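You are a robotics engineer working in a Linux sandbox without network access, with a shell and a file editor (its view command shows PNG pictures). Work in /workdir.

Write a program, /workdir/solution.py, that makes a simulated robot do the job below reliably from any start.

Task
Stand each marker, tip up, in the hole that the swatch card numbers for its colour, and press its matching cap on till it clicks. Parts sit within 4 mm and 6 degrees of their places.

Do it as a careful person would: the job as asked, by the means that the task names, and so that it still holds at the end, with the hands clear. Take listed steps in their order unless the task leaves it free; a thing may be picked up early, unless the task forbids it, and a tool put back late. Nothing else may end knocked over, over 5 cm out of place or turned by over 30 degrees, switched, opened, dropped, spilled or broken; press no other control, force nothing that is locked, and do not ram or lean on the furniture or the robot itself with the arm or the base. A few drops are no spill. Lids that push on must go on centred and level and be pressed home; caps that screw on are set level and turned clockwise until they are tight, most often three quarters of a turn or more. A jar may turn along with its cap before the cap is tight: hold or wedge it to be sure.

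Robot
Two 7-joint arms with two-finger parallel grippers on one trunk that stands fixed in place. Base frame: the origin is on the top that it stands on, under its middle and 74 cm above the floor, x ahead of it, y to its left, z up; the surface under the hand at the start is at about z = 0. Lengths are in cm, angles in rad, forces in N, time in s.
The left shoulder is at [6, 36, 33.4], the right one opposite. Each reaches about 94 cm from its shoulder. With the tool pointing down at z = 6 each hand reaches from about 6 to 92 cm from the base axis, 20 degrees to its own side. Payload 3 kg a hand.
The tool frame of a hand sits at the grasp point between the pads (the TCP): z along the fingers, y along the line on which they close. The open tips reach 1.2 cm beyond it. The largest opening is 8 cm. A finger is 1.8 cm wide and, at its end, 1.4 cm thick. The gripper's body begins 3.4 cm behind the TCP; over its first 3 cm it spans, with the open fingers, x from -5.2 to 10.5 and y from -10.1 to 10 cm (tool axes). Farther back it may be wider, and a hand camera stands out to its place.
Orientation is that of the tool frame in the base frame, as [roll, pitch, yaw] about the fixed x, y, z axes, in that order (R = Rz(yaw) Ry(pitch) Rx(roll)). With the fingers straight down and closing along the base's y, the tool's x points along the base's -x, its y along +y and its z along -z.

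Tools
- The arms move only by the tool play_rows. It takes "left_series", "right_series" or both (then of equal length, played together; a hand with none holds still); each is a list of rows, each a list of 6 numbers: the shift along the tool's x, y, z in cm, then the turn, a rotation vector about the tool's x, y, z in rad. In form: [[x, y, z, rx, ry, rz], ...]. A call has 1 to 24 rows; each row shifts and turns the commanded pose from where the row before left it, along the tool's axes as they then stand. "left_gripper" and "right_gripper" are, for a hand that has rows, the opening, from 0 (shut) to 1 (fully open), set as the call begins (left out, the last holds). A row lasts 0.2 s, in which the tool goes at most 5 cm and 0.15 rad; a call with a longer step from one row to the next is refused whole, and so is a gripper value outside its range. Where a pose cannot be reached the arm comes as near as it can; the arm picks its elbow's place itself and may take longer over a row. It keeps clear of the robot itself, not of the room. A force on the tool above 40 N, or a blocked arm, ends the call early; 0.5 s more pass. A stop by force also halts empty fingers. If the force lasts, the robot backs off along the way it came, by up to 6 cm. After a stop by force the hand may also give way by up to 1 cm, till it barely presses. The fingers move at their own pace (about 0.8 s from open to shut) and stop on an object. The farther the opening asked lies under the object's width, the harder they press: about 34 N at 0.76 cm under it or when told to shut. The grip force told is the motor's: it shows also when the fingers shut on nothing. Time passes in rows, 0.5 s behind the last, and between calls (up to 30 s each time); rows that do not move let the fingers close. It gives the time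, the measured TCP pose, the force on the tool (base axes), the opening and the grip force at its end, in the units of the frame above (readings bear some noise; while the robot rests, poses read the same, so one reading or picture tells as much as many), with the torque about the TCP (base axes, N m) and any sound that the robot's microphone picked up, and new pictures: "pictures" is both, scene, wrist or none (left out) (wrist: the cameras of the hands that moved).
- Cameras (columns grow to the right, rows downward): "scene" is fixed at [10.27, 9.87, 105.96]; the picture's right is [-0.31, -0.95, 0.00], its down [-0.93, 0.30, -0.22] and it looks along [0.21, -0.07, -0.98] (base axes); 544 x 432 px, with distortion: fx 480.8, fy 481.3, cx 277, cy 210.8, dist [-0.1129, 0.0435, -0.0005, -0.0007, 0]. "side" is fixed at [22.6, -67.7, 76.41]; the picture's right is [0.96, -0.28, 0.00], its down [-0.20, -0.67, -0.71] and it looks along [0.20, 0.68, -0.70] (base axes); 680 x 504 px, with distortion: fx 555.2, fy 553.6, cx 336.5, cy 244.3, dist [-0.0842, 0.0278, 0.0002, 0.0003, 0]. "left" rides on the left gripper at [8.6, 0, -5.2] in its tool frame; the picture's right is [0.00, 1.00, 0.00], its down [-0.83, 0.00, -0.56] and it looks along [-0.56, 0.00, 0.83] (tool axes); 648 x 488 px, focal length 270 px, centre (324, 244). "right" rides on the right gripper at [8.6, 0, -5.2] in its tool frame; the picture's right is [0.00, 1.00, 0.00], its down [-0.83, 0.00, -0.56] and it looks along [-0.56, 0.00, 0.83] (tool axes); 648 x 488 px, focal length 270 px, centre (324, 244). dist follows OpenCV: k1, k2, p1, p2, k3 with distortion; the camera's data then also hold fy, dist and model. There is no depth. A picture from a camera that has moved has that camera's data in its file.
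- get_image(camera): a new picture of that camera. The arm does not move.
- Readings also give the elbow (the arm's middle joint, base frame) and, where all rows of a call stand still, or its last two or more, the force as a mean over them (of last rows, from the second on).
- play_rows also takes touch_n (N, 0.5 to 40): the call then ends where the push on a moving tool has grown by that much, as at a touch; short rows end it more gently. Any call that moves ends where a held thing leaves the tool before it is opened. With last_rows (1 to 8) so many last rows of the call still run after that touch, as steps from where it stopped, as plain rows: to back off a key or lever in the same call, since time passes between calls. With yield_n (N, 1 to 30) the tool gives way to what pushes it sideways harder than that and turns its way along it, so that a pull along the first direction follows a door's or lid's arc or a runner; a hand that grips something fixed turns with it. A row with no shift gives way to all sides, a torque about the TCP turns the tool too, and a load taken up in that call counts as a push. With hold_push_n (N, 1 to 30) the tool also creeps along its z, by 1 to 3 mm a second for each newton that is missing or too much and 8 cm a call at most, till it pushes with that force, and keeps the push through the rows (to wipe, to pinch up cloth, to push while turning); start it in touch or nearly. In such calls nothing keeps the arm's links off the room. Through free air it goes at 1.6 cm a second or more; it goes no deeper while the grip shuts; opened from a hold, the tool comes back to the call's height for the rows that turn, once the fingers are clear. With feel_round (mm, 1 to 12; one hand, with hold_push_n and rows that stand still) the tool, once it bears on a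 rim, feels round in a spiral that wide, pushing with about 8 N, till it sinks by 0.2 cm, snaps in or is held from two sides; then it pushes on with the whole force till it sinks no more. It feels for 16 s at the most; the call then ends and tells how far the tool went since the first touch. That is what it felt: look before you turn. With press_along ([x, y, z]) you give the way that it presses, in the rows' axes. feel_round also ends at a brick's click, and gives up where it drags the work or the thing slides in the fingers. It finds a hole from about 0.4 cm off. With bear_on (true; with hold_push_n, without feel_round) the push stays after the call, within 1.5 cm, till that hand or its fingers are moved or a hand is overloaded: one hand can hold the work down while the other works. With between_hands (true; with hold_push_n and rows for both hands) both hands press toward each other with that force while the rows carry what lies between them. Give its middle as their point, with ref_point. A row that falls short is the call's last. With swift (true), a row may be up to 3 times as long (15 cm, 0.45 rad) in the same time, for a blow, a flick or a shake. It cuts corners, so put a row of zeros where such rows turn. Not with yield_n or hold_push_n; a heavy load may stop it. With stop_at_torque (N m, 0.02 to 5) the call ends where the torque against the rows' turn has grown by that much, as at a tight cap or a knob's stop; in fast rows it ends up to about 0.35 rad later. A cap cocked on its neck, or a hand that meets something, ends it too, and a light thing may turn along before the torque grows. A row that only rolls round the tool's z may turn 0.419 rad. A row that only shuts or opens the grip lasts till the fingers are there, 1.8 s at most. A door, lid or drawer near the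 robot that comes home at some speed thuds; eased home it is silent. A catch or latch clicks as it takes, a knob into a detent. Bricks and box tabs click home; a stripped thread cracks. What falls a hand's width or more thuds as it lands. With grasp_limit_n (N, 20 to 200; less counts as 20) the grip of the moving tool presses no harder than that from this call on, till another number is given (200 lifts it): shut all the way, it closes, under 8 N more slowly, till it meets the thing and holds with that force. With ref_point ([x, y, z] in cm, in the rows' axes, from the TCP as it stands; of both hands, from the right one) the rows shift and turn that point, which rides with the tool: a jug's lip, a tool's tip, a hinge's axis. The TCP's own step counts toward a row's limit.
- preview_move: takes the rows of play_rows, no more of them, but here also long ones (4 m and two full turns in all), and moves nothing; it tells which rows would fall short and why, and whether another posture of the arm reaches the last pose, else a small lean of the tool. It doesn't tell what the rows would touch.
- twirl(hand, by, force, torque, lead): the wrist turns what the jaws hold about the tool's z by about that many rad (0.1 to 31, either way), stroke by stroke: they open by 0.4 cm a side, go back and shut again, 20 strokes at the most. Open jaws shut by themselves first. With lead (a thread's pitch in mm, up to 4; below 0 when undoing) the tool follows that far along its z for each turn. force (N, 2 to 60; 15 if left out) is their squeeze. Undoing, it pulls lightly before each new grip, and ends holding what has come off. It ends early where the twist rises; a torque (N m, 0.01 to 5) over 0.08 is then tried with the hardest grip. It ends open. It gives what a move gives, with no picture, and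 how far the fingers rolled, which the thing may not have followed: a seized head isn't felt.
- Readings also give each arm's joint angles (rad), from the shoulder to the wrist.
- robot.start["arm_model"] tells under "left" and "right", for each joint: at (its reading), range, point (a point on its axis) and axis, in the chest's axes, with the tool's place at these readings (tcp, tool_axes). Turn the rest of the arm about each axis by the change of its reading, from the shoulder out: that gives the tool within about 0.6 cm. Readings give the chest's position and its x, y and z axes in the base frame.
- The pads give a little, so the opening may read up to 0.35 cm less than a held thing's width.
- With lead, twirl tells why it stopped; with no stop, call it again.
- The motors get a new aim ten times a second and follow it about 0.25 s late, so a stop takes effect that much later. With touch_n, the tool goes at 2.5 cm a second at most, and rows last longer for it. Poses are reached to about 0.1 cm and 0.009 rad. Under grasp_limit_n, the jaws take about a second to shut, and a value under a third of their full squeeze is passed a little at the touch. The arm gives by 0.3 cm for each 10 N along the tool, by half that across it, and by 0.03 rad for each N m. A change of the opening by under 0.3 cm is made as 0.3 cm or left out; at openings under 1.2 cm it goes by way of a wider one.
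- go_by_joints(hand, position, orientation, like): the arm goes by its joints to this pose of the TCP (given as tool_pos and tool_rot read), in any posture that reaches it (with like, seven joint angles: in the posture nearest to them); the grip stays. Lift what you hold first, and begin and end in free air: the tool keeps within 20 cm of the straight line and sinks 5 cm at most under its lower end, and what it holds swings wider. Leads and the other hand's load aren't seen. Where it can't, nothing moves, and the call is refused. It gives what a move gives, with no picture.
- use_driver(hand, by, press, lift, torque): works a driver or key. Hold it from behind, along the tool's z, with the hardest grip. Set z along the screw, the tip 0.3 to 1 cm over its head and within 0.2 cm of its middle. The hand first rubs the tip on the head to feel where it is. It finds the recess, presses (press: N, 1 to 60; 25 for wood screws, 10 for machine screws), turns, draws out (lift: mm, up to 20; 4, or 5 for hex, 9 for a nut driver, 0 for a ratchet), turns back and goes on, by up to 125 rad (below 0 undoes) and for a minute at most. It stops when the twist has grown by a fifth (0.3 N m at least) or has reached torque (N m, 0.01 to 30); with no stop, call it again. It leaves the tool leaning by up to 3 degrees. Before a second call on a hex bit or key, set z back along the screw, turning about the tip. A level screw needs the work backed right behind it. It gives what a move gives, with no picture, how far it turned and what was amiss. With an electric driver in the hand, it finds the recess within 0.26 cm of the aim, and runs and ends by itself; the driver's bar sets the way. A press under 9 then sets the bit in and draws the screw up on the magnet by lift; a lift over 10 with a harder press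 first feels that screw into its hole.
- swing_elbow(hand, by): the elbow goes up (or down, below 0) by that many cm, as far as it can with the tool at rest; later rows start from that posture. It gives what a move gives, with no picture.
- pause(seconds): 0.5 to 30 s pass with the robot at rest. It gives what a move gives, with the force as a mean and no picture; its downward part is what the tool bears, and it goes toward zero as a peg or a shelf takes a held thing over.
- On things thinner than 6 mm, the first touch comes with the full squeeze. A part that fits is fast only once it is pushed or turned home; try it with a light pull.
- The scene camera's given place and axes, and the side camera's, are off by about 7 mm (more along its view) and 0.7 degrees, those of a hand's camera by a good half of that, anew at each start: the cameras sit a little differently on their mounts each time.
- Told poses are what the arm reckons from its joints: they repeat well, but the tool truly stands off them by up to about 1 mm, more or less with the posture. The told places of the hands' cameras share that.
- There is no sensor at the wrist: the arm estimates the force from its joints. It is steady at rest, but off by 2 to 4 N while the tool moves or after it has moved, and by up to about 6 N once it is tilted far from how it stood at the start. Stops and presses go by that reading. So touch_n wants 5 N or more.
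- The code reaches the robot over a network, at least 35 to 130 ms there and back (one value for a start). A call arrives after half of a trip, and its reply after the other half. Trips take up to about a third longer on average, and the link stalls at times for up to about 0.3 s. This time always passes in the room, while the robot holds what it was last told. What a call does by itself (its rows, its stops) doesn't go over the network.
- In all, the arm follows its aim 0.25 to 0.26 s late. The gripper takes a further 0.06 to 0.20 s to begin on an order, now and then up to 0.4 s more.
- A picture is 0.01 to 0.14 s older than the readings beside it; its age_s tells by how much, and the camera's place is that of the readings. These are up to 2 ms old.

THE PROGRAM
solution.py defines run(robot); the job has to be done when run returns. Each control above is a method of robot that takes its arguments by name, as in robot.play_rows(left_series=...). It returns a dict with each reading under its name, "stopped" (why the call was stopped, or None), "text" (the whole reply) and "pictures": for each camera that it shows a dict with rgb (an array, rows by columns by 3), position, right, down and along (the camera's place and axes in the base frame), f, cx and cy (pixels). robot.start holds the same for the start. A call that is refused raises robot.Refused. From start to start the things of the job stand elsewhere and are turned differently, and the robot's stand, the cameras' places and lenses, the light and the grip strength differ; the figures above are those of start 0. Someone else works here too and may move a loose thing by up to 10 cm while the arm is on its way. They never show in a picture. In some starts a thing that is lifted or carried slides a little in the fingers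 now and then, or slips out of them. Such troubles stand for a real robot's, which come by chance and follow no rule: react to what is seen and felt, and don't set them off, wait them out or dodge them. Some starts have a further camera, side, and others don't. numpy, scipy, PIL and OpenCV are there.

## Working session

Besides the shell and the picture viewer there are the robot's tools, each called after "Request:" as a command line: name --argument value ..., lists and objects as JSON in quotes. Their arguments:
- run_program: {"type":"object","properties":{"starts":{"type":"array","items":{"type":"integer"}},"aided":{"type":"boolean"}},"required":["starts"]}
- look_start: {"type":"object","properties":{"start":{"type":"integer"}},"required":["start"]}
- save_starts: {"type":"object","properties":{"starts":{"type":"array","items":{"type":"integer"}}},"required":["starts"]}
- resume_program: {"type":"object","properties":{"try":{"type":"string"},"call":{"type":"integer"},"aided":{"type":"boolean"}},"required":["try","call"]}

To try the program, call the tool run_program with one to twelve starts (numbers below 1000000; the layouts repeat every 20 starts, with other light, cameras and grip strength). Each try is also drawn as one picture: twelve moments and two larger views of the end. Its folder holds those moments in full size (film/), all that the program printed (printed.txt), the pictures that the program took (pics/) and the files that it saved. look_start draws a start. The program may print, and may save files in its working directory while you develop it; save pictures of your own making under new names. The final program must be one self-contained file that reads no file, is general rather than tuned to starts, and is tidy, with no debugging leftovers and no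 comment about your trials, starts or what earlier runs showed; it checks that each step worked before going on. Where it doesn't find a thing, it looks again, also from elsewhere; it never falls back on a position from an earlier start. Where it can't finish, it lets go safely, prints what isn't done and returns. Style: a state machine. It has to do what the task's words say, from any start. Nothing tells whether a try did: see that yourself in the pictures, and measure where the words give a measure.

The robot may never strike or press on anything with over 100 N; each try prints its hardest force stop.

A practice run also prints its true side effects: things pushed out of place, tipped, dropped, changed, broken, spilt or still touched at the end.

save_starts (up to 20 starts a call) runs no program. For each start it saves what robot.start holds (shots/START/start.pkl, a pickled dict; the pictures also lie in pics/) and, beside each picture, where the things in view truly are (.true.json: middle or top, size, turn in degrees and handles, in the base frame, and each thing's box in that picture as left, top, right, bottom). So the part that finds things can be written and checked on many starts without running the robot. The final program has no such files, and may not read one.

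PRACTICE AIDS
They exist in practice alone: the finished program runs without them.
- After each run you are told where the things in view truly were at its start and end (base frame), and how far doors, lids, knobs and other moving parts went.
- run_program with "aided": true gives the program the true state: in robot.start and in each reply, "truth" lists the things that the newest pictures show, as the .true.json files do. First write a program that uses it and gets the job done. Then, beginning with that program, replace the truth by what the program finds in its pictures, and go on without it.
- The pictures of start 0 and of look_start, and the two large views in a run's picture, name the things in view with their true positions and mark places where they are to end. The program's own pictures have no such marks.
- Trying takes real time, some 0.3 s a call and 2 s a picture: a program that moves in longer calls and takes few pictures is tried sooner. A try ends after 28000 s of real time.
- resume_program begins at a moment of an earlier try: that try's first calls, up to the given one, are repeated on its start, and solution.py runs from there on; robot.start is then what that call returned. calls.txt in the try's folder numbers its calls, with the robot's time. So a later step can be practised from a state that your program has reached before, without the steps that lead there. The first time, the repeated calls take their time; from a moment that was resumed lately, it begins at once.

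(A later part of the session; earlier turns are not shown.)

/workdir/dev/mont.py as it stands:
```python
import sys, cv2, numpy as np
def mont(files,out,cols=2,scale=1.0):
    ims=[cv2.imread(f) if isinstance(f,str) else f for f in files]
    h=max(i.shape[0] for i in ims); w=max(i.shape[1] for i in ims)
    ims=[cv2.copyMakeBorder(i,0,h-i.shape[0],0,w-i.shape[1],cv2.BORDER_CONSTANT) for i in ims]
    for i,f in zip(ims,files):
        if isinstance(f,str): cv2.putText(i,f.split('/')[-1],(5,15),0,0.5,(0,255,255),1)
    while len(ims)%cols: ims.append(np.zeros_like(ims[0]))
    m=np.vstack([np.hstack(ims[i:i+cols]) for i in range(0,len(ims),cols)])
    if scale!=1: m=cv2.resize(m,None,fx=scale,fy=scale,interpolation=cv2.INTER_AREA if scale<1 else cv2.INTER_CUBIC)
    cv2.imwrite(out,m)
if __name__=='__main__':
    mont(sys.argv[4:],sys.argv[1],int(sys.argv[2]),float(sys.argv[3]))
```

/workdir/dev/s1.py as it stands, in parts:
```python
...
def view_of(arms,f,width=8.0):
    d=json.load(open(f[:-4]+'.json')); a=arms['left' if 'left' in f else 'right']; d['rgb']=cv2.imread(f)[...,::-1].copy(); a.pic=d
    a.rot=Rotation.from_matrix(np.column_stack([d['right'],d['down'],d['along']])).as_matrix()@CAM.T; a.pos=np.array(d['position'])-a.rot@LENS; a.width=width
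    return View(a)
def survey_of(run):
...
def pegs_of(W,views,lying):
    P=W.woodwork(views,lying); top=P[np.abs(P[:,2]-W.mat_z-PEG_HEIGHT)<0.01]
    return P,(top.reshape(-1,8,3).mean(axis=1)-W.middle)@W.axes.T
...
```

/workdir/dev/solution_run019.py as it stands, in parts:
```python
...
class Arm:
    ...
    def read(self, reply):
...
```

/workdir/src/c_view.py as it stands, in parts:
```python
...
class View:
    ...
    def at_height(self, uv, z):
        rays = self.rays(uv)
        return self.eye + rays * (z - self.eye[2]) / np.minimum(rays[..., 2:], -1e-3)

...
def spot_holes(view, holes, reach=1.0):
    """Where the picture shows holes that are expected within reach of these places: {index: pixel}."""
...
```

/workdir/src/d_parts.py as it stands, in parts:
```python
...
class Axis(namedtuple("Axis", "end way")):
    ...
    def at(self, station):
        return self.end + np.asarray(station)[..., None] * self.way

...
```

Request:
run_program --starts '[115,103,104,106,109,112,116,117,119,127,130,135]' --aided false

```text
start 115: the program ran to its end; ended at 1083 s after 626 calls; force stops 0; side effects: none; picture: runs/020_start115/film.png
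truly, at the start (base frame, cm): broad marker middle [26.6, 24.5, 2.5], turned 90.0 degrees; broad marker middle [26.7, -11.0, 2.5], turned 90.0 degrees; broad marker middle [26.7, -20.0, 2.5], turned 90.0 degrees; broad marker middle [26.6, 33.5, 2.5], turned 90.0 degrees; broad marker middle [26.7, -15.5, 2.5], turned 90.0 degrees; broad marker middle [26.6, 20.0, 2.5], turned 90.0 degrees; broad marker middle [26.7, -24.5, 2.5], turned 90.0 degrees; broad marker middle [26.6, 29.0, 2.5], turned 90.0 degrees; marker cap middle [44.5, 9.6, 1.8], turned 41.0 degrees; marker cap middle [34.4, 11.6, 1.8], turned 59.0 degrees; marker cap middle [42.5, 19.9, 1.8], turned 136.0 degrees; marker cap middle [40.8, 2.7, 1.8], turned 3.0 degrees; marker cap middle [47.5, 41.5, 0.7], turned -124.0 degrees; marker cap middle [38.8, 36.4, 1.8], turned -127.0 degrees; marker cap middle [41.9, -6.2, 1.8], turned -157.0 degrees; marker cap middle [43.3, -22.6, 1.8], turned 104.0 degrees
truly, at the end (base frame, cm): broad marker middle [29.7, 11.7, 8.9], turned -116.0 degrees; broad marker middle [29.6, 7.0, 8.9], turned -90.0 degrees; broad marker middle [29.6, 2.2, 8.9], turned -90.0 degrees; broad marker middle [29.6, -2.7, 8.9], turned -73.0 degrees; broad marker middle [24.7, 11.7, 8.9], turned -90.0 degrees; broad marker middle [24.8, 7.0, 8.9], turned -90.0 degrees; broad marker middle [24.6, 2.1, 8.9], turned -90.0 degrees; broad marker middle [24.6, -2.8, 8.9], turned -90.0 degrees; marker cap middle [29.7, 11.7, 14.8], turned 15.0 degrees; marker cap middle [29.6, 7.0, 14.8], turned -15.0 degrees; marker cap middle [29.6, 2.2, 14.8], turned 19.0 degrees; marker cap middle [29.6, -2.7, 14.8], turned 54.0 degrees; marker cap middle [24.7, 11.7, 14.8], turned -136.0 degrees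; marker cap middle [24.8, 7.0, 14.8], turned 15.0 degrees; marker cap middle [24.6, 2.1, 14.8], turned 15.0 degrees; marker cap middle [24.6, -2.8, 14.8], turned 15.0 degrees

start 103: the program ran to its end; ended at 1051 s after 601 calls; force stops 0; side effects: none; picture: runs/020_start103/film.png
truly, at the start (base frame, cm): broad marker middle [31.6, 24.5, 2.5], turned 90.0 degrees; broad marker middle [31.6, -11.0, 2.5], turned 90.0 degrees; broad marker middle [31.6, -20.0, 2.5], turned 90.0 degrees; broad marker middle [31.6, 33.5, 2.5], turned 90.0 degrees; broad marker middle [31.6, -15.5, 2.5], turned 90.0 degrees; broad marker middle [31.6, 20.0, 2.5], turned 90.0 degrees; broad marker middle [31.6, -24.5, 2.5], turned 90.0 degrees; broad marker middle [31.6, 29.0, 2.5], turned 90.0 degrees; marker cap middle [46.4, 2.2, 1.8], turned 30.0 degrees; marker cap middle [41.8, 31.2, 1.8], turned 11.0 degrees; marker cap middle [49.5, 37.9, 1.8], turned 156.0 degrees; marker cap middle [51.4, -20.2, 1.8], turned 160.0 degrees; marker cap middle [39.2, 5.9, 1.8], turned 25.0 degrees; marker cap middle [35.5, 41.8, 0.7], turned -105.0 degrees; marker cap middle [46.9, 5.2, 1.8], turned -89.0 degrees; marker cap middle [47.4, -16.1, 1.8], turned -37.0 degrees
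truly, at the end (base frame, cm): broad marker middle [34.6, 11.6, 8.9], turned -90.0 degrees; broad marker middle [34.8, 6.9, 8.9], turned -90.0 degrees; broad marker middle [34.7, 2.1, 8.9], turned -89.0 degrees; broad marker middle [34.8, -2.7, 8.9], turned -90.0 degrees; broad marker middle [29.8, 11.7, 8.9], turned -90.0 degrees; broad marker middle [29.7, 6.9, 8.9], turned -90.0 degrees; broad marker middle [29.7, 2.1, 8.9], turned -91.0 degrees; broad marker middle [29.7, -2.8, 8.9], turned -90.0 degrees; marker cap middle [34.6, 11.6, 14.8], turned 74.0 degrees; marker cap middle [34.8, 6.9, 14.8], turned 15.0 degrees; marker cap middle [34.7, 2.1, 14.8], turned 15.0 degrees; marker cap middle [34.8, -2.7, 14.8], turned 15.0 degrees; marker cap middle [29.8, 11.7, 14.8], turned 73.0 degrees; marker cap middle [29.7, 6.9, 14.8], turned -119.0 degrees; marker cap middle [29.7, 2.1, 14.8], turned 15.0 degrees; marker cap middle [29.7, -2.8, 14.8], turned 15.0 degrees

start 104: the program ran to its end; ended at 1096 s after 628 calls; force stops 0; side effects: none; picture: runs/020_start104/film.png
truly, at the start (base frame, cm): broad marker middle [26.6, 19.5, 2.5], turned 90.0 degrees; broad marker middle [26.6, -16.0, 2.5], turned 90.0 degrees; broad marker middle [26.6, -25.0, 2.5], turned 90.0 degrees; broad marker middle [26.6, 28.5, 2.5], turned 90.0 degrees; broad marker middle [26.6, -20.5, 2.5], turned 90.0 degrees; broad marker middle [26.6, 15.0, 2.5], turned 90.0 degrees; broad marker middle [26.6, -29.5, 2.5], turned 90.0 degrees; broad marker middle [26.6, 24.0, 2.5], turned 90.0 degrees; marker cap middle [42.8, -2.6, 1.8], turned -127.0 degrees; marker cap middle [43.8, 21.7, 1.8], turned 55.0 degrees; marker cap middle [45.4, 12.2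, 1.8], turned -59.0 degrees; marker cap middle [45.7, -11.2, 1.8], turned 132.0 degrees; marker cap middle [43.1, 30.6, 1.8], turned 53.0 degrees; marker cap middle [37.5, 7.9, 1.8], turned -147.0 degrees; marker cap middle [46.1, -29.8, 1.8], turned -20.0 degrees; marker cap middle [39.5, 2.9, 1.8], turned -116.0 degrees
truly, at the end (base frame, cm): broad marker middle [29.7, 6.6, 8.9], turned -90.0 degrees; broad marker middle [29.8, 1.9, 8.9], turned -90.0 degrees; broad marker middle [29.6, -2.9, 8.9], turned -90.0 degrees; broad marker middle [29.7, -7.7, 8.9], turned -90.0 degrees; broad marker middle [24.8, 6.7, 8.9], turned -90.0 degrees; broad marker middle [24.7, 2.0, 8.9], turned -90.0 degrees; broad marker middle [24.7, -2.9, 8.9], turned -90.0 degrees; broad marker middle [24.7, -7.7, 8.9], turned -90.0 degrees; marker cap middle [29.8, 6.7, 14.8], turned 15.0 degrees; marker cap middle [29.8, 1.9, 14.8], turned 9.0 degrees; marker cap middle [29.6, -2.9, 14.8], turned 14.0 degrees; marker cap middle [29.7, -7.7, 14.8], turned 19.0 degrees; marker cap middle [24.8, 6.7, 14.8], turned 15.0 degrees; marker cap middle [24.7, 2.0, 14.8], turned 16.0 degrees; marker cap middle [24.7, -2.9, 14.8], turned 16.0 degrees; marker cap middle [24.7, -7.7, 14.8], turned 15.0 degrees

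start 106: the program ran to its end; ended at 1101 s after 620 calls; force stops 0; side effects: none; picture: runs/020_start106/film.png
truly, at the start (base frame, cm): broad marker middle [26.6, 19.5, 2.5], turned 90.0 degrees; broad marker middle [26.6, -16.0, 2.5], turned 90.0 degrees; broad marker middle [26.6, -25.0, 2.5], turned 90.0 degrees; broad marker middle [26.6, 28.5, 2.5], turned 90.0 degrees; broad marker middle [26.6, -20.5, 2.5], turned 90.0 degrees; broad marker middle [26.6, 15.0, 2.5], turned 90.0 degrees; broad marker middle [26.6, -29.5, 2.5], turned 90.0 degrees; broad marker middle [26.6, 24.0, 2.5], turned 90.0 degrees; marker cap middle [44.9, -31.3, 1.8], turned 39.0 degrees; marker cap middle [45.7, 32.8, 1.8], turned 74.0 degrees; marker cap middle [37.7, -2.1, 1.8], turned 99.0 degrees; marker cap middle [39.6, -23.9, 1.8], turned 66.0 degrees; marker cap middle [35.9, 31.3, 1.8], turned 140.0 degrees; marker cap middle [44.7, 29.5, 1.8], turned 6.0 degrees; marker cap middle [41.7, 1.8, 1.8], turned 142.0 degrees; marker cap middle [44.7, -10.1, 1.8], turned -167.0 degrees
truly, at the end (base frame, cm): broad marker middle [29.7, 6.7, 8.9], turned -90.0 degrees; broad marker middle [29.6, 2.0, 8.9], turned -90.0 degrees; broad marker middle [29.7, -2.9, 8.9], turned -90.0 degrees; broad marker middle [29.7, -7.7, 8.9], turned -90.0 degrees; broad marker middle [24.7, 6.7, 8.9], turned -90.0 degrees; broad marker middle [24.6, 1.9, 8.9], turned -116.0 degrees; broad marker middle [24.7, -2.9, 8.9], turned -90.0 degrees; broad marker middle [24.7, -7.7, 8.9], turned -90.0 degrees; marker cap middle [29.7, 6.7, 14.8], turned 16.0 degrees; marker cap middle [29.6, 2.0, 14.8], turned 15.0 degrees; marker cap middle [29.7, -2.9,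 14.8], turned 22.0 degrees; marker cap middle [29.7, -7.7, 14.8], turned -82.0 degrees; marker cap middle [24.7, 6.7, 14.8], turned 15.0 degrees; marker cap middle [24.6, 1.9, 14.8], turned 14.0 degrees; marker cap middle [24.7, -2.9, 14.8], turned 4.0 degrees; marker cap middle [24.7, -7.7, 14.8], turned 15.0 degrees

start 109: the program ran to its end; ended at 1056 s after 610 calls; force stops 0; side effects: none; picture: runs/020_start109/film.png
truly, at the start (base frame, cm): broad marker middle [26.6, 19.5, 2.5], turned 90.0 degrees; broad marker middle [26.7, -16.0, 2.5], turned 90.0 degrees; broad marker middle [26.7, -25.0, 2.5], turned 90.0 degrees; broad marker middle [26.6, 28.5, 2.5], turned 90.0 degrees; broad marker middle [26.7, -20.5, 2.5], turned 90.0 degrees; broad marker middle [26.6, 15.0, 2.5], turned 90.0 degrees; broad marker middle [26.7, -29.5, 2.5], turned 90.0 degrees; broad marker middle [26.6, 24.0, 2.5], turned 90.0 degrees; marker cap middle [46.8, 6.2, 1.8], turned 27.0 degrees; marker cap middle [46.4, 15.8, 1.8], turned 177.0 degrees; marker cap middle [42.5, 22.6, 1.8], turned 77.0 degrees; marker cap middle [45.0, -29.6, 1.8], turned 71.0 degrees; marker cap middle [43.3, 18.3, 1.8], turned -136.0 degrees; marker cap middle [48.0, 30.7, 1.6], turned -3.0 degrees; marker cap middle [41.3, -4.8, 1.8], turned -86.0 degrees; marker cap middle [45.9, -0.3, 1.8], turned -124.0 degrees
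truly, at the end (base frame, cm): broad marker middle [29.8, 6.7, 8.9], turned -90.0 degrees; broad marker middle [29.6, 1.9, 8.9], turned -90.0 degrees; broad marker middle [29.7, -2.9, 8.9], turned -90.0 degrees; broad marker middle [29.6, -7.7, 8.9], turned -90.0 degrees; broad marker middle [24.7, 6.7, 8.9], turned -90.0 degrees; broad marker middle [24.7, 1.8, 8.9], turned -90.0 degrees; broad marker middle [24.7, -2.9, 8.9], turned -90.0 degrees; broad marker middle [24.7, -7.7, 8.9], turned -90.0 degrees; marker cap middle [29.8, 6.7, 14.8], turned -48.0 degrees; marker cap middle [29.6, 1.9, 14.8], turned 10.0 degrees; marker cap middle [29.7, -2.9, 14.8], turned 7.0 degrees; marker cap middle [29.6, -7.7, 14.8], turned 15.0 degrees; marker cap middle [24.7, 6.7, 14.8], turned 15.0 degrees; marker cap middle [24.7, 1.8, 14.8], turned 15.0 degrees; marker cap middle [24.7, -2.9, 14.8], turned 15.0 degrees; marker cap middle [24.7, -7.7, 14.8], turned 15.0 degrees

start 112: the program ran to its end; ended at 1109 s after 611 calls; force stops 0; side effects: none; picture: runs/020_start112/film.png
truly, at the start (base frame, cm): broad marker middle [31.6, 24.5, 2.5], turned 90.0 degrees; broad marker middle [31.6, -11.0, 2.5], turned 90.0 degrees; broad marker middle [31.6, -20.0, 2.5], turned 90.0 degrees; broad marker middle [31.6, 33.5, 2.5], turned 90.0 degrees; broad marker middle [31.6, -15.5, 2.5], turned 90.0 degrees; broad marker middle [31.6, 20.0, 2.5], turned 90.0 degrees; broad marker middle [31.6, -24.5, 2.5], turned 90.0 degrees; broad marker middle [31.6, 29.0, 2.5], turned 90.0 degrees; marker cap middle [49.5, -5.5, 1.8], turned -3.0 degrees; marker cap middle [50.2, 20.6, 1.8], turned 51.0 degrees; marker cap middle [37.4, -7.7, 1.8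], turned -66.0 degrees; marker cap middle [51.0, -15.3, 1.8], turned -101.0 degrees; marker cap middle [44.8, 16.6, 1.8], turned -47.0 degrees; marker cap middle [42.8, 1.8, 1.8], turned -70.0 degrees; marker cap middle [44.3, -9.9, 1.8], turned -101.0 degrees; marker cap middle [48.7, -11.3, 1.8], turned -13.0 degrees
truly, at the end (base frame, cm): broad marker middle [34.4, 11.6, 8.9], turned -89.0 degrees; broad marker middle [34.4, 6.8, 8.9], turned -48.0 degrees; broad marker middle [34.4, 2.0, 8.9], turned -89.0 degrees; broad marker middle [34.4, -2.8, 8.9], turned -90.0 degrees; broad marker middle [29.5, 11.6, 8.9], turned -90.0 degrees; broad marker middle [29.4, 6.8, 8.9], turned -90.0 degrees; broad marker middle [29.3, 1.9, 8.9], turned -129.0 degrees; broad marker middle [29.3, -2.8, 8.9], turned -46.0 degrees; marker cap middle [34.4, 11.6, 14.8], turned 11.0 degrees; marker cap middle [34.4, 6.8, 14.8], turned 4.0 degrees; marker cap middle [34.4, 2.0, 14.8], turned -80.0 degrees; marker cap middle [34.4, -2.8, 14.8], turned -15.0 degrees; marker cap middle [29.5, 11.6, 14.8], turned -2.0 degrees; marker cap middle [29.4, 6.8, 14.8], turned -11.0 degrees; marker cap middle [29.3, 1.9, 14.8], turned 16.0 degrees; marker cap middle [29.3, -2.8, 14.8], turned 28.0 degrees

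start 116: the program ran to its end; ended at 947 s after 564 calls; force stops 0; side effects: none; picture: runs/020_start116/film.png
truly, at the start (base frame, cm): broad marker middle [26.6, 19.5, 2.5], turned 90.0 degrees; broad marker middle [26.7, -16.0, 2.5], turned 90.0 degrees; broad marker middle [26.7, -25.0, 2.5], turned 90.0 degrees; broad marker middle [26.6, 28.5, 2.5], turned 90.0 degrees; broad marker middle [26.7, -20.5, 2.5], turned 90.0 degrees; broad marker middle [26.6, 15.0, 2.5], turned 90.0 degrees; broad marker middle [26.7, -29.5, 2.5], turned 90.0 degrees; broad marker middle [26.6, 24.0, 2.5], turned 90.0 degrees; marker cap middle [45.0, -1.6, 1.8], turned 102.0 degrees; marker cap middle [45.8, 33.6, 1.8], turned -146.0 degrees; marker cap middle [42.6, 19.8, 1.8], turned 74.0 degrees; marker cap middle [46.2, -30.5, 1.8], turned 76.0 degrees; marker cap middle [39.5, 35.8, 0.7], turned 111.0 degrees; marker cap middle [46.7, 24.6, 1.8], turned -98.0 degrees; marker cap middle [45.1, 7.5, 1.8], turned 126.0 degrees; marker cap middle [41.2, 3.7, 1.8], turned 130.0 degrees
truly, at the end (base frame, cm): broad marker middle [29.8, 6.7, 8.9], turned -90.0 degrees; broad marker middle [29.7, 2.0, 8.9], turned -90.0 degrees; broad marker middle [29.8, -2.9, 8.9], turned -90.0 degrees; broad marker middle [29.6, -7.7, 8.9], turned -90.0 degrees; broad marker middle [24.8, 6.7, 8.9], turned -90.0 degrees; broad marker middle [24.6, 1.9, 8.9], turned -91.0 degrees; broad marker middle [24.7, -2.9, 8.9], turned -90.0 degrees; broad marker middle [24.7, -7.6, 8.9], turned -90.0 degrees; marker cap middle [29.8, 6.7, 14.8], turned 15.0 degrees; marker cap middle [29.7, 2.0, 14.8], turned 15.0 degrees; marker cap middle [29.8, -2.9, 14.8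], turned 27.0 degrees; marker cap middle [29.6, -7.7, 14.8], turned 14.0 degrees; marker cap middle [24.8, 6.7, 14.8], turned -136.0 degrees; marker cap middle [24.6, 1.9, 14.8], turned 24.0 degrees; marker cap middle [24.7, -2.9, 14.8], turned 15.0 degrees; marker cap middle [24.7, -7.6, 14.8], turned -122.0 degrees

start 117: the program ran to its end; ended at 979 s after 561 calls; force stops 0; side effects: none; picture: runs/020_start117/film.png
truly, at the start (base frame, cm): broad marker middle [31.6, 14.5, 2.5], turned 90.0 degrees; broad marker middle [31.6, -21.0, 2.5], turned 90.0 degrees; broad marker middle [31.6, -30.0, 2.5], turned 90.0 degrees; broad marker middle [31.6, 23.5, 2.5], turned 90.0 degrees; broad marker middle [31.6, -25.5, 2.5], turned 90.0 degrees; broad marker middle [31.6, 10.0, 2.5], turned 90.0 degrees; broad marker middle [31.6, -34.5, 2.5], turned 90.0 degrees; broad marker middle [31.6, 19.0, 2.5], turned 90.0 degrees; marker cap middle [50.3, -25.4, 1.8], turned 20.0 degrees; marker cap middle [45.7, 15.1, 1.8], turned -15.0 degrees; marker cap middle [48.6, 20.6, 1.8], turned 107.0 degrees; marker cap middle [49.2, -30.6, 1.8], turned -52.0 degrees; marker cap middle [33.8, 30.6, 1.3], turned 14.0 degrees; marker cap middle [51.8, 25.5, 1.8], turned -112.0 degrees; marker cap middle [51.4, -7.4, 1.8], turned 26.0 degrees; marker cap middle [47.4, 1.7, 1.8], turned 42.0 degrees
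truly, at the end (base frame, cm): broad marker middle [34.7, 1.7, 8.9], turned -90.0 degrees; broad marker middle [34.8, -3.1, 8.9], turned -90.0 degrees; broad marker middle [34.7, -7.8, 8.9], turned -90.0 degrees; broad marker middle [34.7, -12.7, 8.9], turned -90.0 degrees; broad marker middle [29.7, 1.7, 8.9], turned -90.0 degrees; broad marker middle [29.8, -3.1, 8.9], turned -89.0 degrees; broad marker middle [29.8, -7.9, 8.9], turned -91.0 degrees; broad marker middle [29.8, -12.7, 8.9], turned -90.0 degrees; marker cap middle [34.7, 1.7, 14.8], turned 74.0 degrees; marker cap middle [34.8, -3.1, 14.8], turned 13.0 degrees; marker cap middle [34.7, -7.8, 14.8], turned 16.0 degrees; marker cap middle [34.7, -12.7, 14.8], turned 15.0 degrees; marker cap middle [29.7, 1.7, 14.8], turned -87.0 degrees; marker cap middle [29.8, -3.1, 14.8], turned 12.0 degrees; marker cap middle [29.8, -7.9, 14.8], turned 20.0 degrees; marker cap middle [29.8, -12.7, 14.8], turned 13.0 degrees

start 119: the program ran to its end; ended at 1053 s after 588 calls; force stops 0; side effects: none; picture: runs/020_start119/film.png
truly, at the start (base frame, cm): broad marker middle [31.6, 14.5, 2.5], turned 90.0 degrees; broad marker middle [31.6, -21.0, 2.5], turned 90.0 degrees; broad marker middle [31.6, -30.0, 2.5], turned 90.0 degrees; broad marker middle [31.6, 23.5, 2.5], turned 90.0 degrees; broad marker middle [31.6, -25.5, 2.5], turned 90.0 degrees; broad marker middle [31.6, 10.0, 2.5], turned 90.0 degrees; broad marker middle [31.6, -34.5, 2.5], turned 90.0 degrees; broad marker middle [31.6, 19.0, 2.5], turned 90.0 degrees; marker cap middle [46.3, 4.4, 1.8], turned 176.0 degrees; marker cap middle [50.2, 13.1, 1.8], turned -167.0 degrees; marker cap middle [29.6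, 30.7, 0.7], turned 109.0 degrees; marker cap middle [53.4, -33.8, 1.4], turned -68.0 degrees; marker cap middle [39.8, 0.2, 1.8], turned 119.0 degrees; marker cap middle [35.0, 27.2, 1.8], turned -172.0 degrees; marker cap middle [45.8, -26.2, 1.8], turned 123.0 degrees; marker cap middle [50.4, 6.6, 1.8], turned 57.0 degrees
truly, at the end (base frame, cm): broad marker middle [34.7, 1.7, 8.9], turned -90.0 degrees; broad marker middle [34.7, -3.1, 8.9], turned -90.0 degrees; broad marker middle [34.7, -7.8, 8.9], turned -90.0 degrees; broad marker middle [34.8, -12.7, 8.9], turned -95.0 degrees; broad marker middle [29.7, 1.8, 8.9], turned -90.0 degrees; broad marker middle [29.6, -3.0, 8.9], turned -58.0 degrees; broad marker middle [29.7, -8.0, 8.9], turned -90.0 degrees; broad marker middle [29.7, -12.7, 8.9], turned -91.0 degrees; marker cap middle [34.7, 1.7, 14.8], turned 16.0 degrees; marker cap middle [34.7, -3.1, 14.8], turned 13.0 degrees; marker cap middle [34.7, -7.9, 14.8], turned -123.0 degrees; marker cap middle [34.8, -12.7, 14.8], turned 72.0 degrees; marker cap middle [29.7, 1.8, 14.8], turned 0.0 degrees; marker cap middle [29.6, -3.0, 14.8], turned 15.0 degrees; marker cap middle [29.7, -8.0, 14.8], turned 15.0 degrees; marker cap middle [29.7, -12.7, 14.8], turned 24.0 degrees

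start 127: the program ran to its end; ended at 1001 s after 579 calls; force stops 0; side effects: none; picture: runs/020_start127/film.png
truly, at the start (base frame, cm): broad marker middle [31.6, 9.5, 2.5], turned 90.0 degrees; broad marker middle [31.6, -26.0, 2.5], turned 90.0 degrees; broad marker middle [31.6, -35.0, 2.5], turned 90.0 degrees; broad marker middle [31.6, 18.5, 2.5], turned 90.0 degrees; broad marker middle [31.6, -30.5, 2.5], turned 90.0 degrees; broad marker middle [31.6, 5.0, 2.5], turned 90.0 degrees; broad marker middle [31.6, -39.5, 2.5], turned 90.0 degrees; broad marker middle [31.6, 14.0, 2.5], turned 90.0 degrees; marker cap middle [51.8, -12.1, 1.8], turned 20.0 degrees; marker cap middle [51.6, 20.2, 1.8], turned -39.0 degrees; marker cap middle [50.4, 1.8, 1.8], turned 2.0 degrees; marker cap middle [53.6, -43.7, 1.4], turned -62.0 degrees; marker cap middle [46.7, 2.1, 1.8], turned 92.0 degrees; marker cap middle [42.1, -16.5, 1.8], turned 126.0 degrees; marker cap middle [47.7, -37.4, 1.8], turned -62.0 degrees; marker cap middle [45.5, -11.2, 1.8], turned -96.0 degrees
truly, at the end (base frame, cm): broad marker middle [34.7, -3.3, 8.9], turned -90.0 degrees; broad marker middle [34.6, -8.0, 8.9], turned -90.0 degrees; broad marker middle [34.7, -12.9, 8.9], turned -90.0 degrees; broad marker middle [34.6, -17.7, 8.9], turned -90.0 degrees; broad marker middle [29.7, -3.3, 8.9], turned -90.0 degrees; broad marker middle [29.7, -8.1, 8.9], turned -90.0 degrees; broad marker middle [29.6, -12.9, 8.9], turned -90.0 degrees; broad marker middle [29.6, -17.7, 8.9], turned -90.0 degrees; marker cap middle [34.7, -3.3, 14.8], turned 15.0 degrees; marker cap middle [34.6, -8.0, 14.8], turned 15.0 degrees; marker cap middle [34.7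, -12.9, 14.8], turned 15.0 degrees; marker cap middle [34.6, -17.7, 14.8], turned 86.0 degrees; marker cap middle [29.7, -3.3, 14.8], turned 15.0 degrees; marker cap middle [29.7, -8.1, 14.8], turned 15.0 degrees; marker cap middle [29.6, -12.9, 14.8], turned 15.0 degrees; marker cap middle [29.6, -17.7, 14.8], turned 14.0 degrees

start 130: the program ran to its end; ended at 976 s after 549 calls; force stops 0; side effects: none; picture: runs/020_start130/film.png
truly, at the start (base frame, cm): broad marker middle [26.6, 9.5, 2.5], turned 90.0 degrees; broad marker middle [26.7, -26.0, 2.5], turned 90.0 degrees; broad marker middle [26.7, -35.0, 2.5], turned 90.0 degrees; broad marker middle [26.6, 18.5, 2.5], turned 90.0 degrees; broad marker middle [26.7, -30.5, 2.5], turned 90.0 degrees; broad marker middle [26.6, 5.0, 2.5], turned 90.0 degrees; broad marker middle [26.7, -39.5, 2.5], turned 90.0 degrees; broad marker middle [26.6, 14.0, 2.5], turned 90.0 degrees; marker cap middle [42.7, -39.6, 1.8], turned 67.0 degrees; marker cap middle [30.3, 22.7, 1.8], turned -14.0 degrees; marker cap middle [42.0, 10.6, 1.8], turned 64.0 degrees; marker cap middle [42.2, -34.0, 1.8], turned 126.0 degrees; marker cap middle [37.0, -8.2, 1.8], turned 7.0 degrees; marker cap middle [42.4, 5.1, 1.8], turned -92.0 degrees; marker cap middle [41.4, -19.5, 1.8], turned -58.0 degrees; marker cap middle [42.1, -15.3, 1.8], turned -49.0 degrees
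truly, at the end (base frame, cm): broad marker middle [29.6, -3.4, 8.9], turned -90.0 degrees; broad marker middle [29.7, -8.1, 8.9], turned -89.0 degrees; broad marker middle [29.8, -12.9, 8.9], turned -90.0 degrees; broad marker middle [29.8, -17.7, 8.9], turned -90.0 degrees; broad marker middle [24.7, -3.4, 8.9], turned -90.0 degrees; broad marker middle [24.8, -8.1, 8.9], turned -93.0 degrees; broad marker middle [24.7, -12.9, 8.9], turned -91.0 degrees; broad marker middle [24.8, -17.6, 8.9], turned -90.0 degrees; marker cap middle [29.6, -3.3, 14.8], turned 9.0 degrees; marker cap middle [29.7, -8.1, 14.8], turned -15.0 degrees; marker cap middle [29.8, -12.9, 14.8], turned 7.0 degrees; marker cap middle [29.8, -17.7, 14.8], turned 16.0 degrees; marker cap middle [24.7, -3.4, 14.8], turned 16.0 degrees; marker cap middle [24.8, -8.1, 14.8], turned 15.0 degrees; marker cap middle [24.7, -12.9, 14.8], turned 15.0 degrees; marker cap middle [24.8, -17.6, 14.8], turned 18.0 degrees

start 135: the program ran to its end; ended at 1027 s after 588 calls; force stops 0; side effects: none; picture: runs/020_start135/film.png
truly, at the start (base frame, cm): broad marker middle [26.6, 24.5, 2.5], turned 90.0 degrees; broad marker middle [26.6, -11.0, 2.5], turned 90.0 degrees; broad marker middle [26.6, -20.0, 2.5], turned 90.0 degrees; broad marker middle [26.6, 33.5, 2.5], turned 90.0 degrees; broad marker middle [26.6, -15.5, 2.5], turned 90.0 degrees; broad marker middle [26.6, 20.0, 2.5], turned 90.0 degrees; broad marker middle [26.6, -24.5, 2.5], turned 90.0 degrees; broad marker middle [26.6, 29.0, 2.5], turned 90.0 degrees; marker cap middle [44.5, 9.6, 1.8], turned 41.0 degrees; marker cap middle [34.4, 11.6, 1.8], turned 59.0 degrees; marker cap middle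 [42.5, 19.9, 1.8], turned 136.0 degrees; marker cap middle [40.8, 2.7, 1.8], turned 3.0 degrees; marker cap middle [47.5, 41.5, 0.7], turned -124.0 degrees; marker cap middle [38.8, 36.4, 1.8], turned -127.0 degrees; marker cap middle [41.9, -6.2, 1.8], turned -157.0 degrees; marker cap middle [43.2, -22.6, 1.8], turned 104.0 degrees
truly, at the end (base frame, cm): broad marker middle [29.8, 11.7, 8.9], turned -90.0 degrees; broad marker middle [29.6, 6.9, 8.9], turned -90.0 degrees; broad marker middle [29.7, 2.2, 8.9], turned -90.0 degrees; broad marker middle [29.8, -2.8, 8.9], turned -90.0 degrees; broad marker middle [24.6, 11.6, 8.9], turned -90.0 degrees; broad marker middle [24.8, 7.0, 8.9], turned -90.0 degrees; broad marker middle [24.7, 2.0, 8.9], turned -90.0 degrees; broad marker middle [24.7, -2.8, 8.9], turned -90.0 degrees; marker cap middle [29.8, 11.7, 14.8], turned 24.0 degrees; marker cap middle [29.6, 6.9, 14.8], turned -7.0 degrees; marker cap middle [29.7, 2.2, 14.8], turned 19.0 degrees; marker cap middle [29.8, -2.8, 14.8], turned 15.0 degrees; marker cap middle [24.6, 11.6, 14.8], turned -133.0 degrees; marker cap middle [24.8, 7.0, 14.8], turned 17.0 degrees; marker cap middle [24.7, 2.0, 14.8], turned 15.0 degrees; marker cap middle [24.7, -2.8, 14.8], turned 15.0 degrees
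```

```bash
cd /workdir && cmp solution.py runs/020_start135/solution.py && echo "same file as run 020" && cp solution.py dev/solution_run020.py && rm -rf dev/src_v20 && cp -r src dev/src_v20; wc -c runs/020_*/printed.txt | tail -n 13; python3 dev/seq.py $(ls runs | grep ^020_)
```

```text
same file as run 020
0 runs/020_start103/printed.txt
0 runs/020_start104/printed.txt
0 runs/020_start106/printed.txt
0 runs/020_start109/printed.txt
0 runs/020_start112/printed.txt
0 runs/020_start115/printed.txt
0 runs/020_start116/printed.txt
0 runs/020_start117/printed.txt
0 runs/020_start119/printed.txt
0 runs/020_start127/printed.txt
0 runs/020_start130/printed.txt
0 runs/020_start135/printed.txt
0 total
start103  S090lsssss A119r(40,6) A141l(35,20). A167r(35,-16). A194l(33,29). A220r(33,-24). A246r(44,-3) S250rs A255r(43,-4). A283l(48,5) A297l(44,9). A324r(48,-15) A337r(44,-6). A365l(35,42) A381l(44,15). A411r(35,-11). A435l(35,25). A460r(33,-20). A484l(33,34). A509l(42,32). A535l(49,37). A562r(46,2) S565rs A571r(44,-1) A584r(40,-20). A608r(51,-20) A625r(41,-9). B652l
start104  S096lsss A134l(30,15). A162r(30,-21). A190l(28,24). A217r(28,-29). A246l(40,2). A274r(47,-29). A302l(38,8) A320l(40,9). A348l(43,31) A364l(39,8). A395r(30,-16). A421l(30,19). A446r(28,-25). A471l(28,29). A499r(43,-3) A513r(35,20). A539r(45,-12) A556r(41,-10) A558r(40,-10). A586l(45,12) A606r(35,21). A631l(44,22) A651r(35,21)lll10 B680l
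start106  S094lsss A132l(30,15). A159r(30,-21). A187l(28,24). A215r(28,-29). A243l(45,30). A272l(42,2) A292l(39,7). A322r(45,-10) A336r(39,-8). A366l(35,31) A383l(39,10). A414r(30,-16). A441l(30,20). A465r(28,-25). A490l(28,28). A516r(44,-30). A539r(39,-2) A555r(34,-24). A581r(40,-23) A597r(39,-11) S600rs A605r(39,-10). A631l(46,33) A644l(43,31). B670l
start109  S094lsss A123r(46,7) S139ls A145l(30,15). A173r(30,-21). A202l(28,24). A229r(28,-30). A255r(42,-5). A279r(45,0) A295r(36,-22). A323r(43,18) A346l(39,4). A371l(47,31) A373l(48,31) A390l(43,31). A420r(30,-16). A446l(30,20). A470r(28,-25). A495l(28,29). A523r(38,12). A546r(44,-29). A573l(43,23) A586l(35,22). A612l(46,16) A633r(39,-11). B660l
start112  S085lsss A109r(43,-10) A133l(49,-11) A138l(35,20). A165r(35,-15). A192l(33,29). A219r(33,-25) A222r(32,-25). A247r(44,2). A272r(44,-3) A274r(45,-3)lll13 A310l(45,17). A335l(49,-11) A360r(41,-13)lll13 A395l(35,25). A421r(33,-20) A424r(33,-20). A449l(33,34). A475r(35,-11). A498r(49,22). A522r(49,-5) A538r(44,-7). A563r(38,-7) A567r(51,-15) A573r(50,-15) A590r(40,-16)lll13 A621r(37,-7) A638r(46,-28). B662l
start115  S091lsssss A132l(30,20). A163r(30,-15). A190l(28,29). A218r(28,-24). A245l(39,36). A272r(42,-6) A286r(40,-6). A312r(43,-23) A328r(40,-6). A357l(47,42) A371l(45,34). A401r(30,-11). A428l(30,24). A454r(28,-20). A479l(28,34). A504l(35,11). A528l(42,20). A554l(44,10) A570l(40,16). A600r(41,3) A617r(39,-6) S627rs A636r(37,-2) A650r(39,-6). B677l
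start116  S094lsss A132l(30,15). A162r(30,-20). A191l(28,24). A218r(28,-29). A245l(41,3) S249ls A255l(44,7). A280l(41,36). A307l(37,8) A323l(39,7) A325l(39,8). A350l(46,25) A368l(39,7). A399r(30,-16). A425l(30,20). A449r(28,-25). A474l(28,29). A500r(45,-2). A523r(42,20). A546r(45,-30). A572l(46,33) A588l(39,10). B612l
start117  S085rs A100l(35,10). A128r(35,-25). A157l(33,19). A184r(33,-34). A210l(53,25). A237r(51,-7) A251r(44,-9). A277l(47,3) A294l(44,1). A321l(34,31) A335l(44,2). A364r(35,-21). A390l(35,15). A416r(33,-30). A441l(33,24). A463l(48,20). A487l(46,16) A502l(44,5). A528r(50,-25) A542r(44,-16) A544r(44,-17). A567r(49,-31) A583r(48,-34). B610l
start119  S088lsss A123l(35,10). A151r(35,-25). A179l(33,19). A205r(33,-35). A229r(50,7). A255l(35,27). A280l(40,0) A296l(41,21). A320l(47,-26) A343r(40,-26). A370r(35,-21). A396l(35,14). A421r(33,-30). A446l(33,24). A470l(46,4) A487l(40,11). A514l(50,13) A535l(44,2). A560r(55,-34) A576r(41,-37). A602l(30,31) A615l(41,27). B638l
start127  S082lsss A117l(52,-12) A138l(35,5). A165r(35,-31). A193l(33,14). A221r(33,-39). A248r(47,-11). A275l(46,2). A300r(49,-37). A324r(43,-16) S336rs A347l(46,-26) A374r(44,-10). A401r(35,-26). A427l(35,10). A452r(33,-35). A478l(33,19). A501l(45,-5). A524l(52,21). A550l(50,2) A564l(44,2). A590r(53,-44) S593rs A599r(57,-47). B624l
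start130  S090lsss A105l(30,5). A132r(30,-31). A161l(28,14). A189r(28,-39). A215l(43,5)lll11 A246l(37,-8) A264r(39,-9). A287r(42,-15) A306l(39,-1). A336r(42,-19). A362r(30,-26). A388l(30,9). A415r(28,-35). A440l(28,18). A468r(42,11)lll10 A494r(42,-39). A523l(30,22)lll8 A550r(42,-34) A566r(43,-38). B595l
start135  S089lsssss A130l(30,20). A161r(30,-16). A188l(28,29). A215r(28,-25). A242l(39,36). A269r(42,-6) A283r(40,-6). A309r(43,-23) A325r(40,-6). A354l(47,41) A368l(45,34). A396r(30,-11). A423l(30,24). A450r(28,-20). A475l(28,33). A500l(35,11). A524l(42,19). A550l(44,9) A571r(35,22). A597r(41,3) A611r(39,-6). B638l
```

View /workdir/runs/020_start112/film.png

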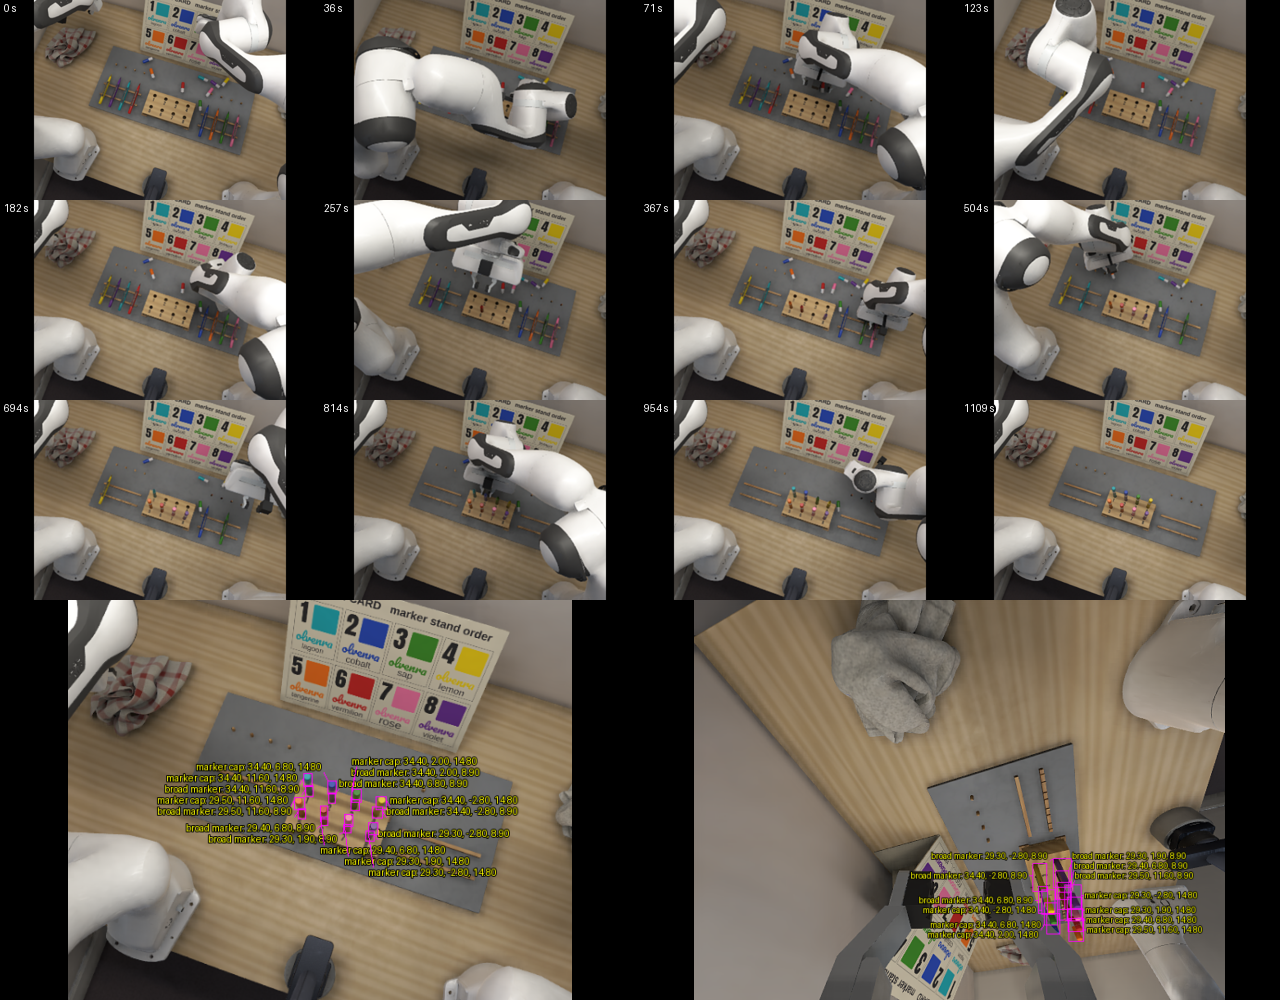

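```bash
cd /workdir && export OMP_NUM_THREADS=1 && cat > dev/u5.py <<'E'
# where the holes are in each picture, against the survey
import sys; argv=sys.argv[1:]; sys.argv=sys.argv[:1]
exec(open('/workdir/dev/s1.py').read().split("if __name__")[0])
for run in argv:
    W,views,cards,M,K,lying,arms,fs=survey_of(run); s=[]
    for f in fs[13:]:
        v=view_of(arms,f,2.5); sp=spot_holes(v,W.holes,0.7)
        if len(sp)>=3: s.append('%s:%s'%(os.path.basename(f)[:5],np.median([v.at_height(p,W.holes[0,2])-W.holes[i] for i,p in sp.items()],axis=0)[:2]))
    print(run,' '.join(s[:22]))
    P,pegs=pegs_of(W,views,lying); print('pegs',(pegs@W.axes+W.middle)[:,:2].round(1).tolist())
    for p in K: print(round(p.colour.hue),p.axis.end,p.axis.at(4.6))
E
python3 dev/u5.py 020_start112; ls runs/020_start112/pics | grep png | sed -n 18,28p; sed -n 106,136p runs/020_start112/calls.txt | tr '\n' ';'; python3 dev/mont.py dev/m1.png 2 1.0 runs/020_start112/pics/109_right.png runs/020_start112/pics/133_left.png
```

```text
020_start112 085_l:[ 0.01 -0.03] 088_l:[ 0. -0.] 101_r:[-0.   -0.01] 104_r:[-0.04 -0.01] 138_l:[-0.24 -0.13] 152_l:[-0.29 -0.06] 247_r:[-0.21 -0.14] 272_r:[-0.24 -0.18] 274_r:[-0.25 -0.17] 408_l:[-0.31 -0.11] 437_r:[-0.26 -0.09] 442_r:[-0.3  -0.08]
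pegs [[35.2, -5.9], [35.4, 15.2], [44.2, -24.3], [44.1, -19.8], [44.2, -15.4], [44.1, -11.0], [44.1, 20.1], [44.1, 24.6], [44.2, 29.2], [44.2, 33.7]]
276 [ 47.95 -13.43   1.79] [49.54 -9.11  1.78]
339 [42.13 -9.18  1.78] [ 46.5  -10.63   1.79]
1 [40.57  1.33  1.78] [45.06  2.32  1.79]
22 [42.91 15.28  1.78] [46.64 17.97  1.79]
52 [ 48.85 -14.47   1.79] [ 53.14 -16.14   1.79]
108 [35.22 -8.37  1.79] [39.62 -7.02  1.78]
228 [51.76 18.98  1.79] [48.58 22.3   1.78]
183 [49.08 -7.71  1.78] [49.86 -3.18  1.77]
085_left.png
088_left.png
101_right.png
104_right.png
109_right.png
133_left.png
138_left.png
150_left.png
152_left.png
157_left.png
165_right.png
106 212.3 s go_by_joints;107 214.5 s play_rows;108 214.6 s get_image;109 217.7 s play_rows;110 222.2 s play_rows;111 223.5 s go_by_joints;112 224.5 s play_rows;113 224.6 s get_image;114 225.6 s play_rows;115 228.6 s play_rows;116 230.0 s play_rows;117 231.4 s play_rows;118 233.2 s play_rows;119 237.9 s play_rows;120 239.7 s go_by_joints;121 242.3 s play_rows;122 243.3 s play_rows;123 243.4 s get_image;124 245.2 s play_rows;125 245.3 s get_image;126 246.7 s play_rows;127 250.9 s play_rows;128 252.1 s play_rows;129 253.7 s play_rows;130 253.8 s get_image;131 256.8 s play_rows;132 261.2 s play_rows;133 263.5 s play_rows;134 265.4 s go_by_joints;135 266.8 s play_rows;136 269.0 s play_rows;
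```

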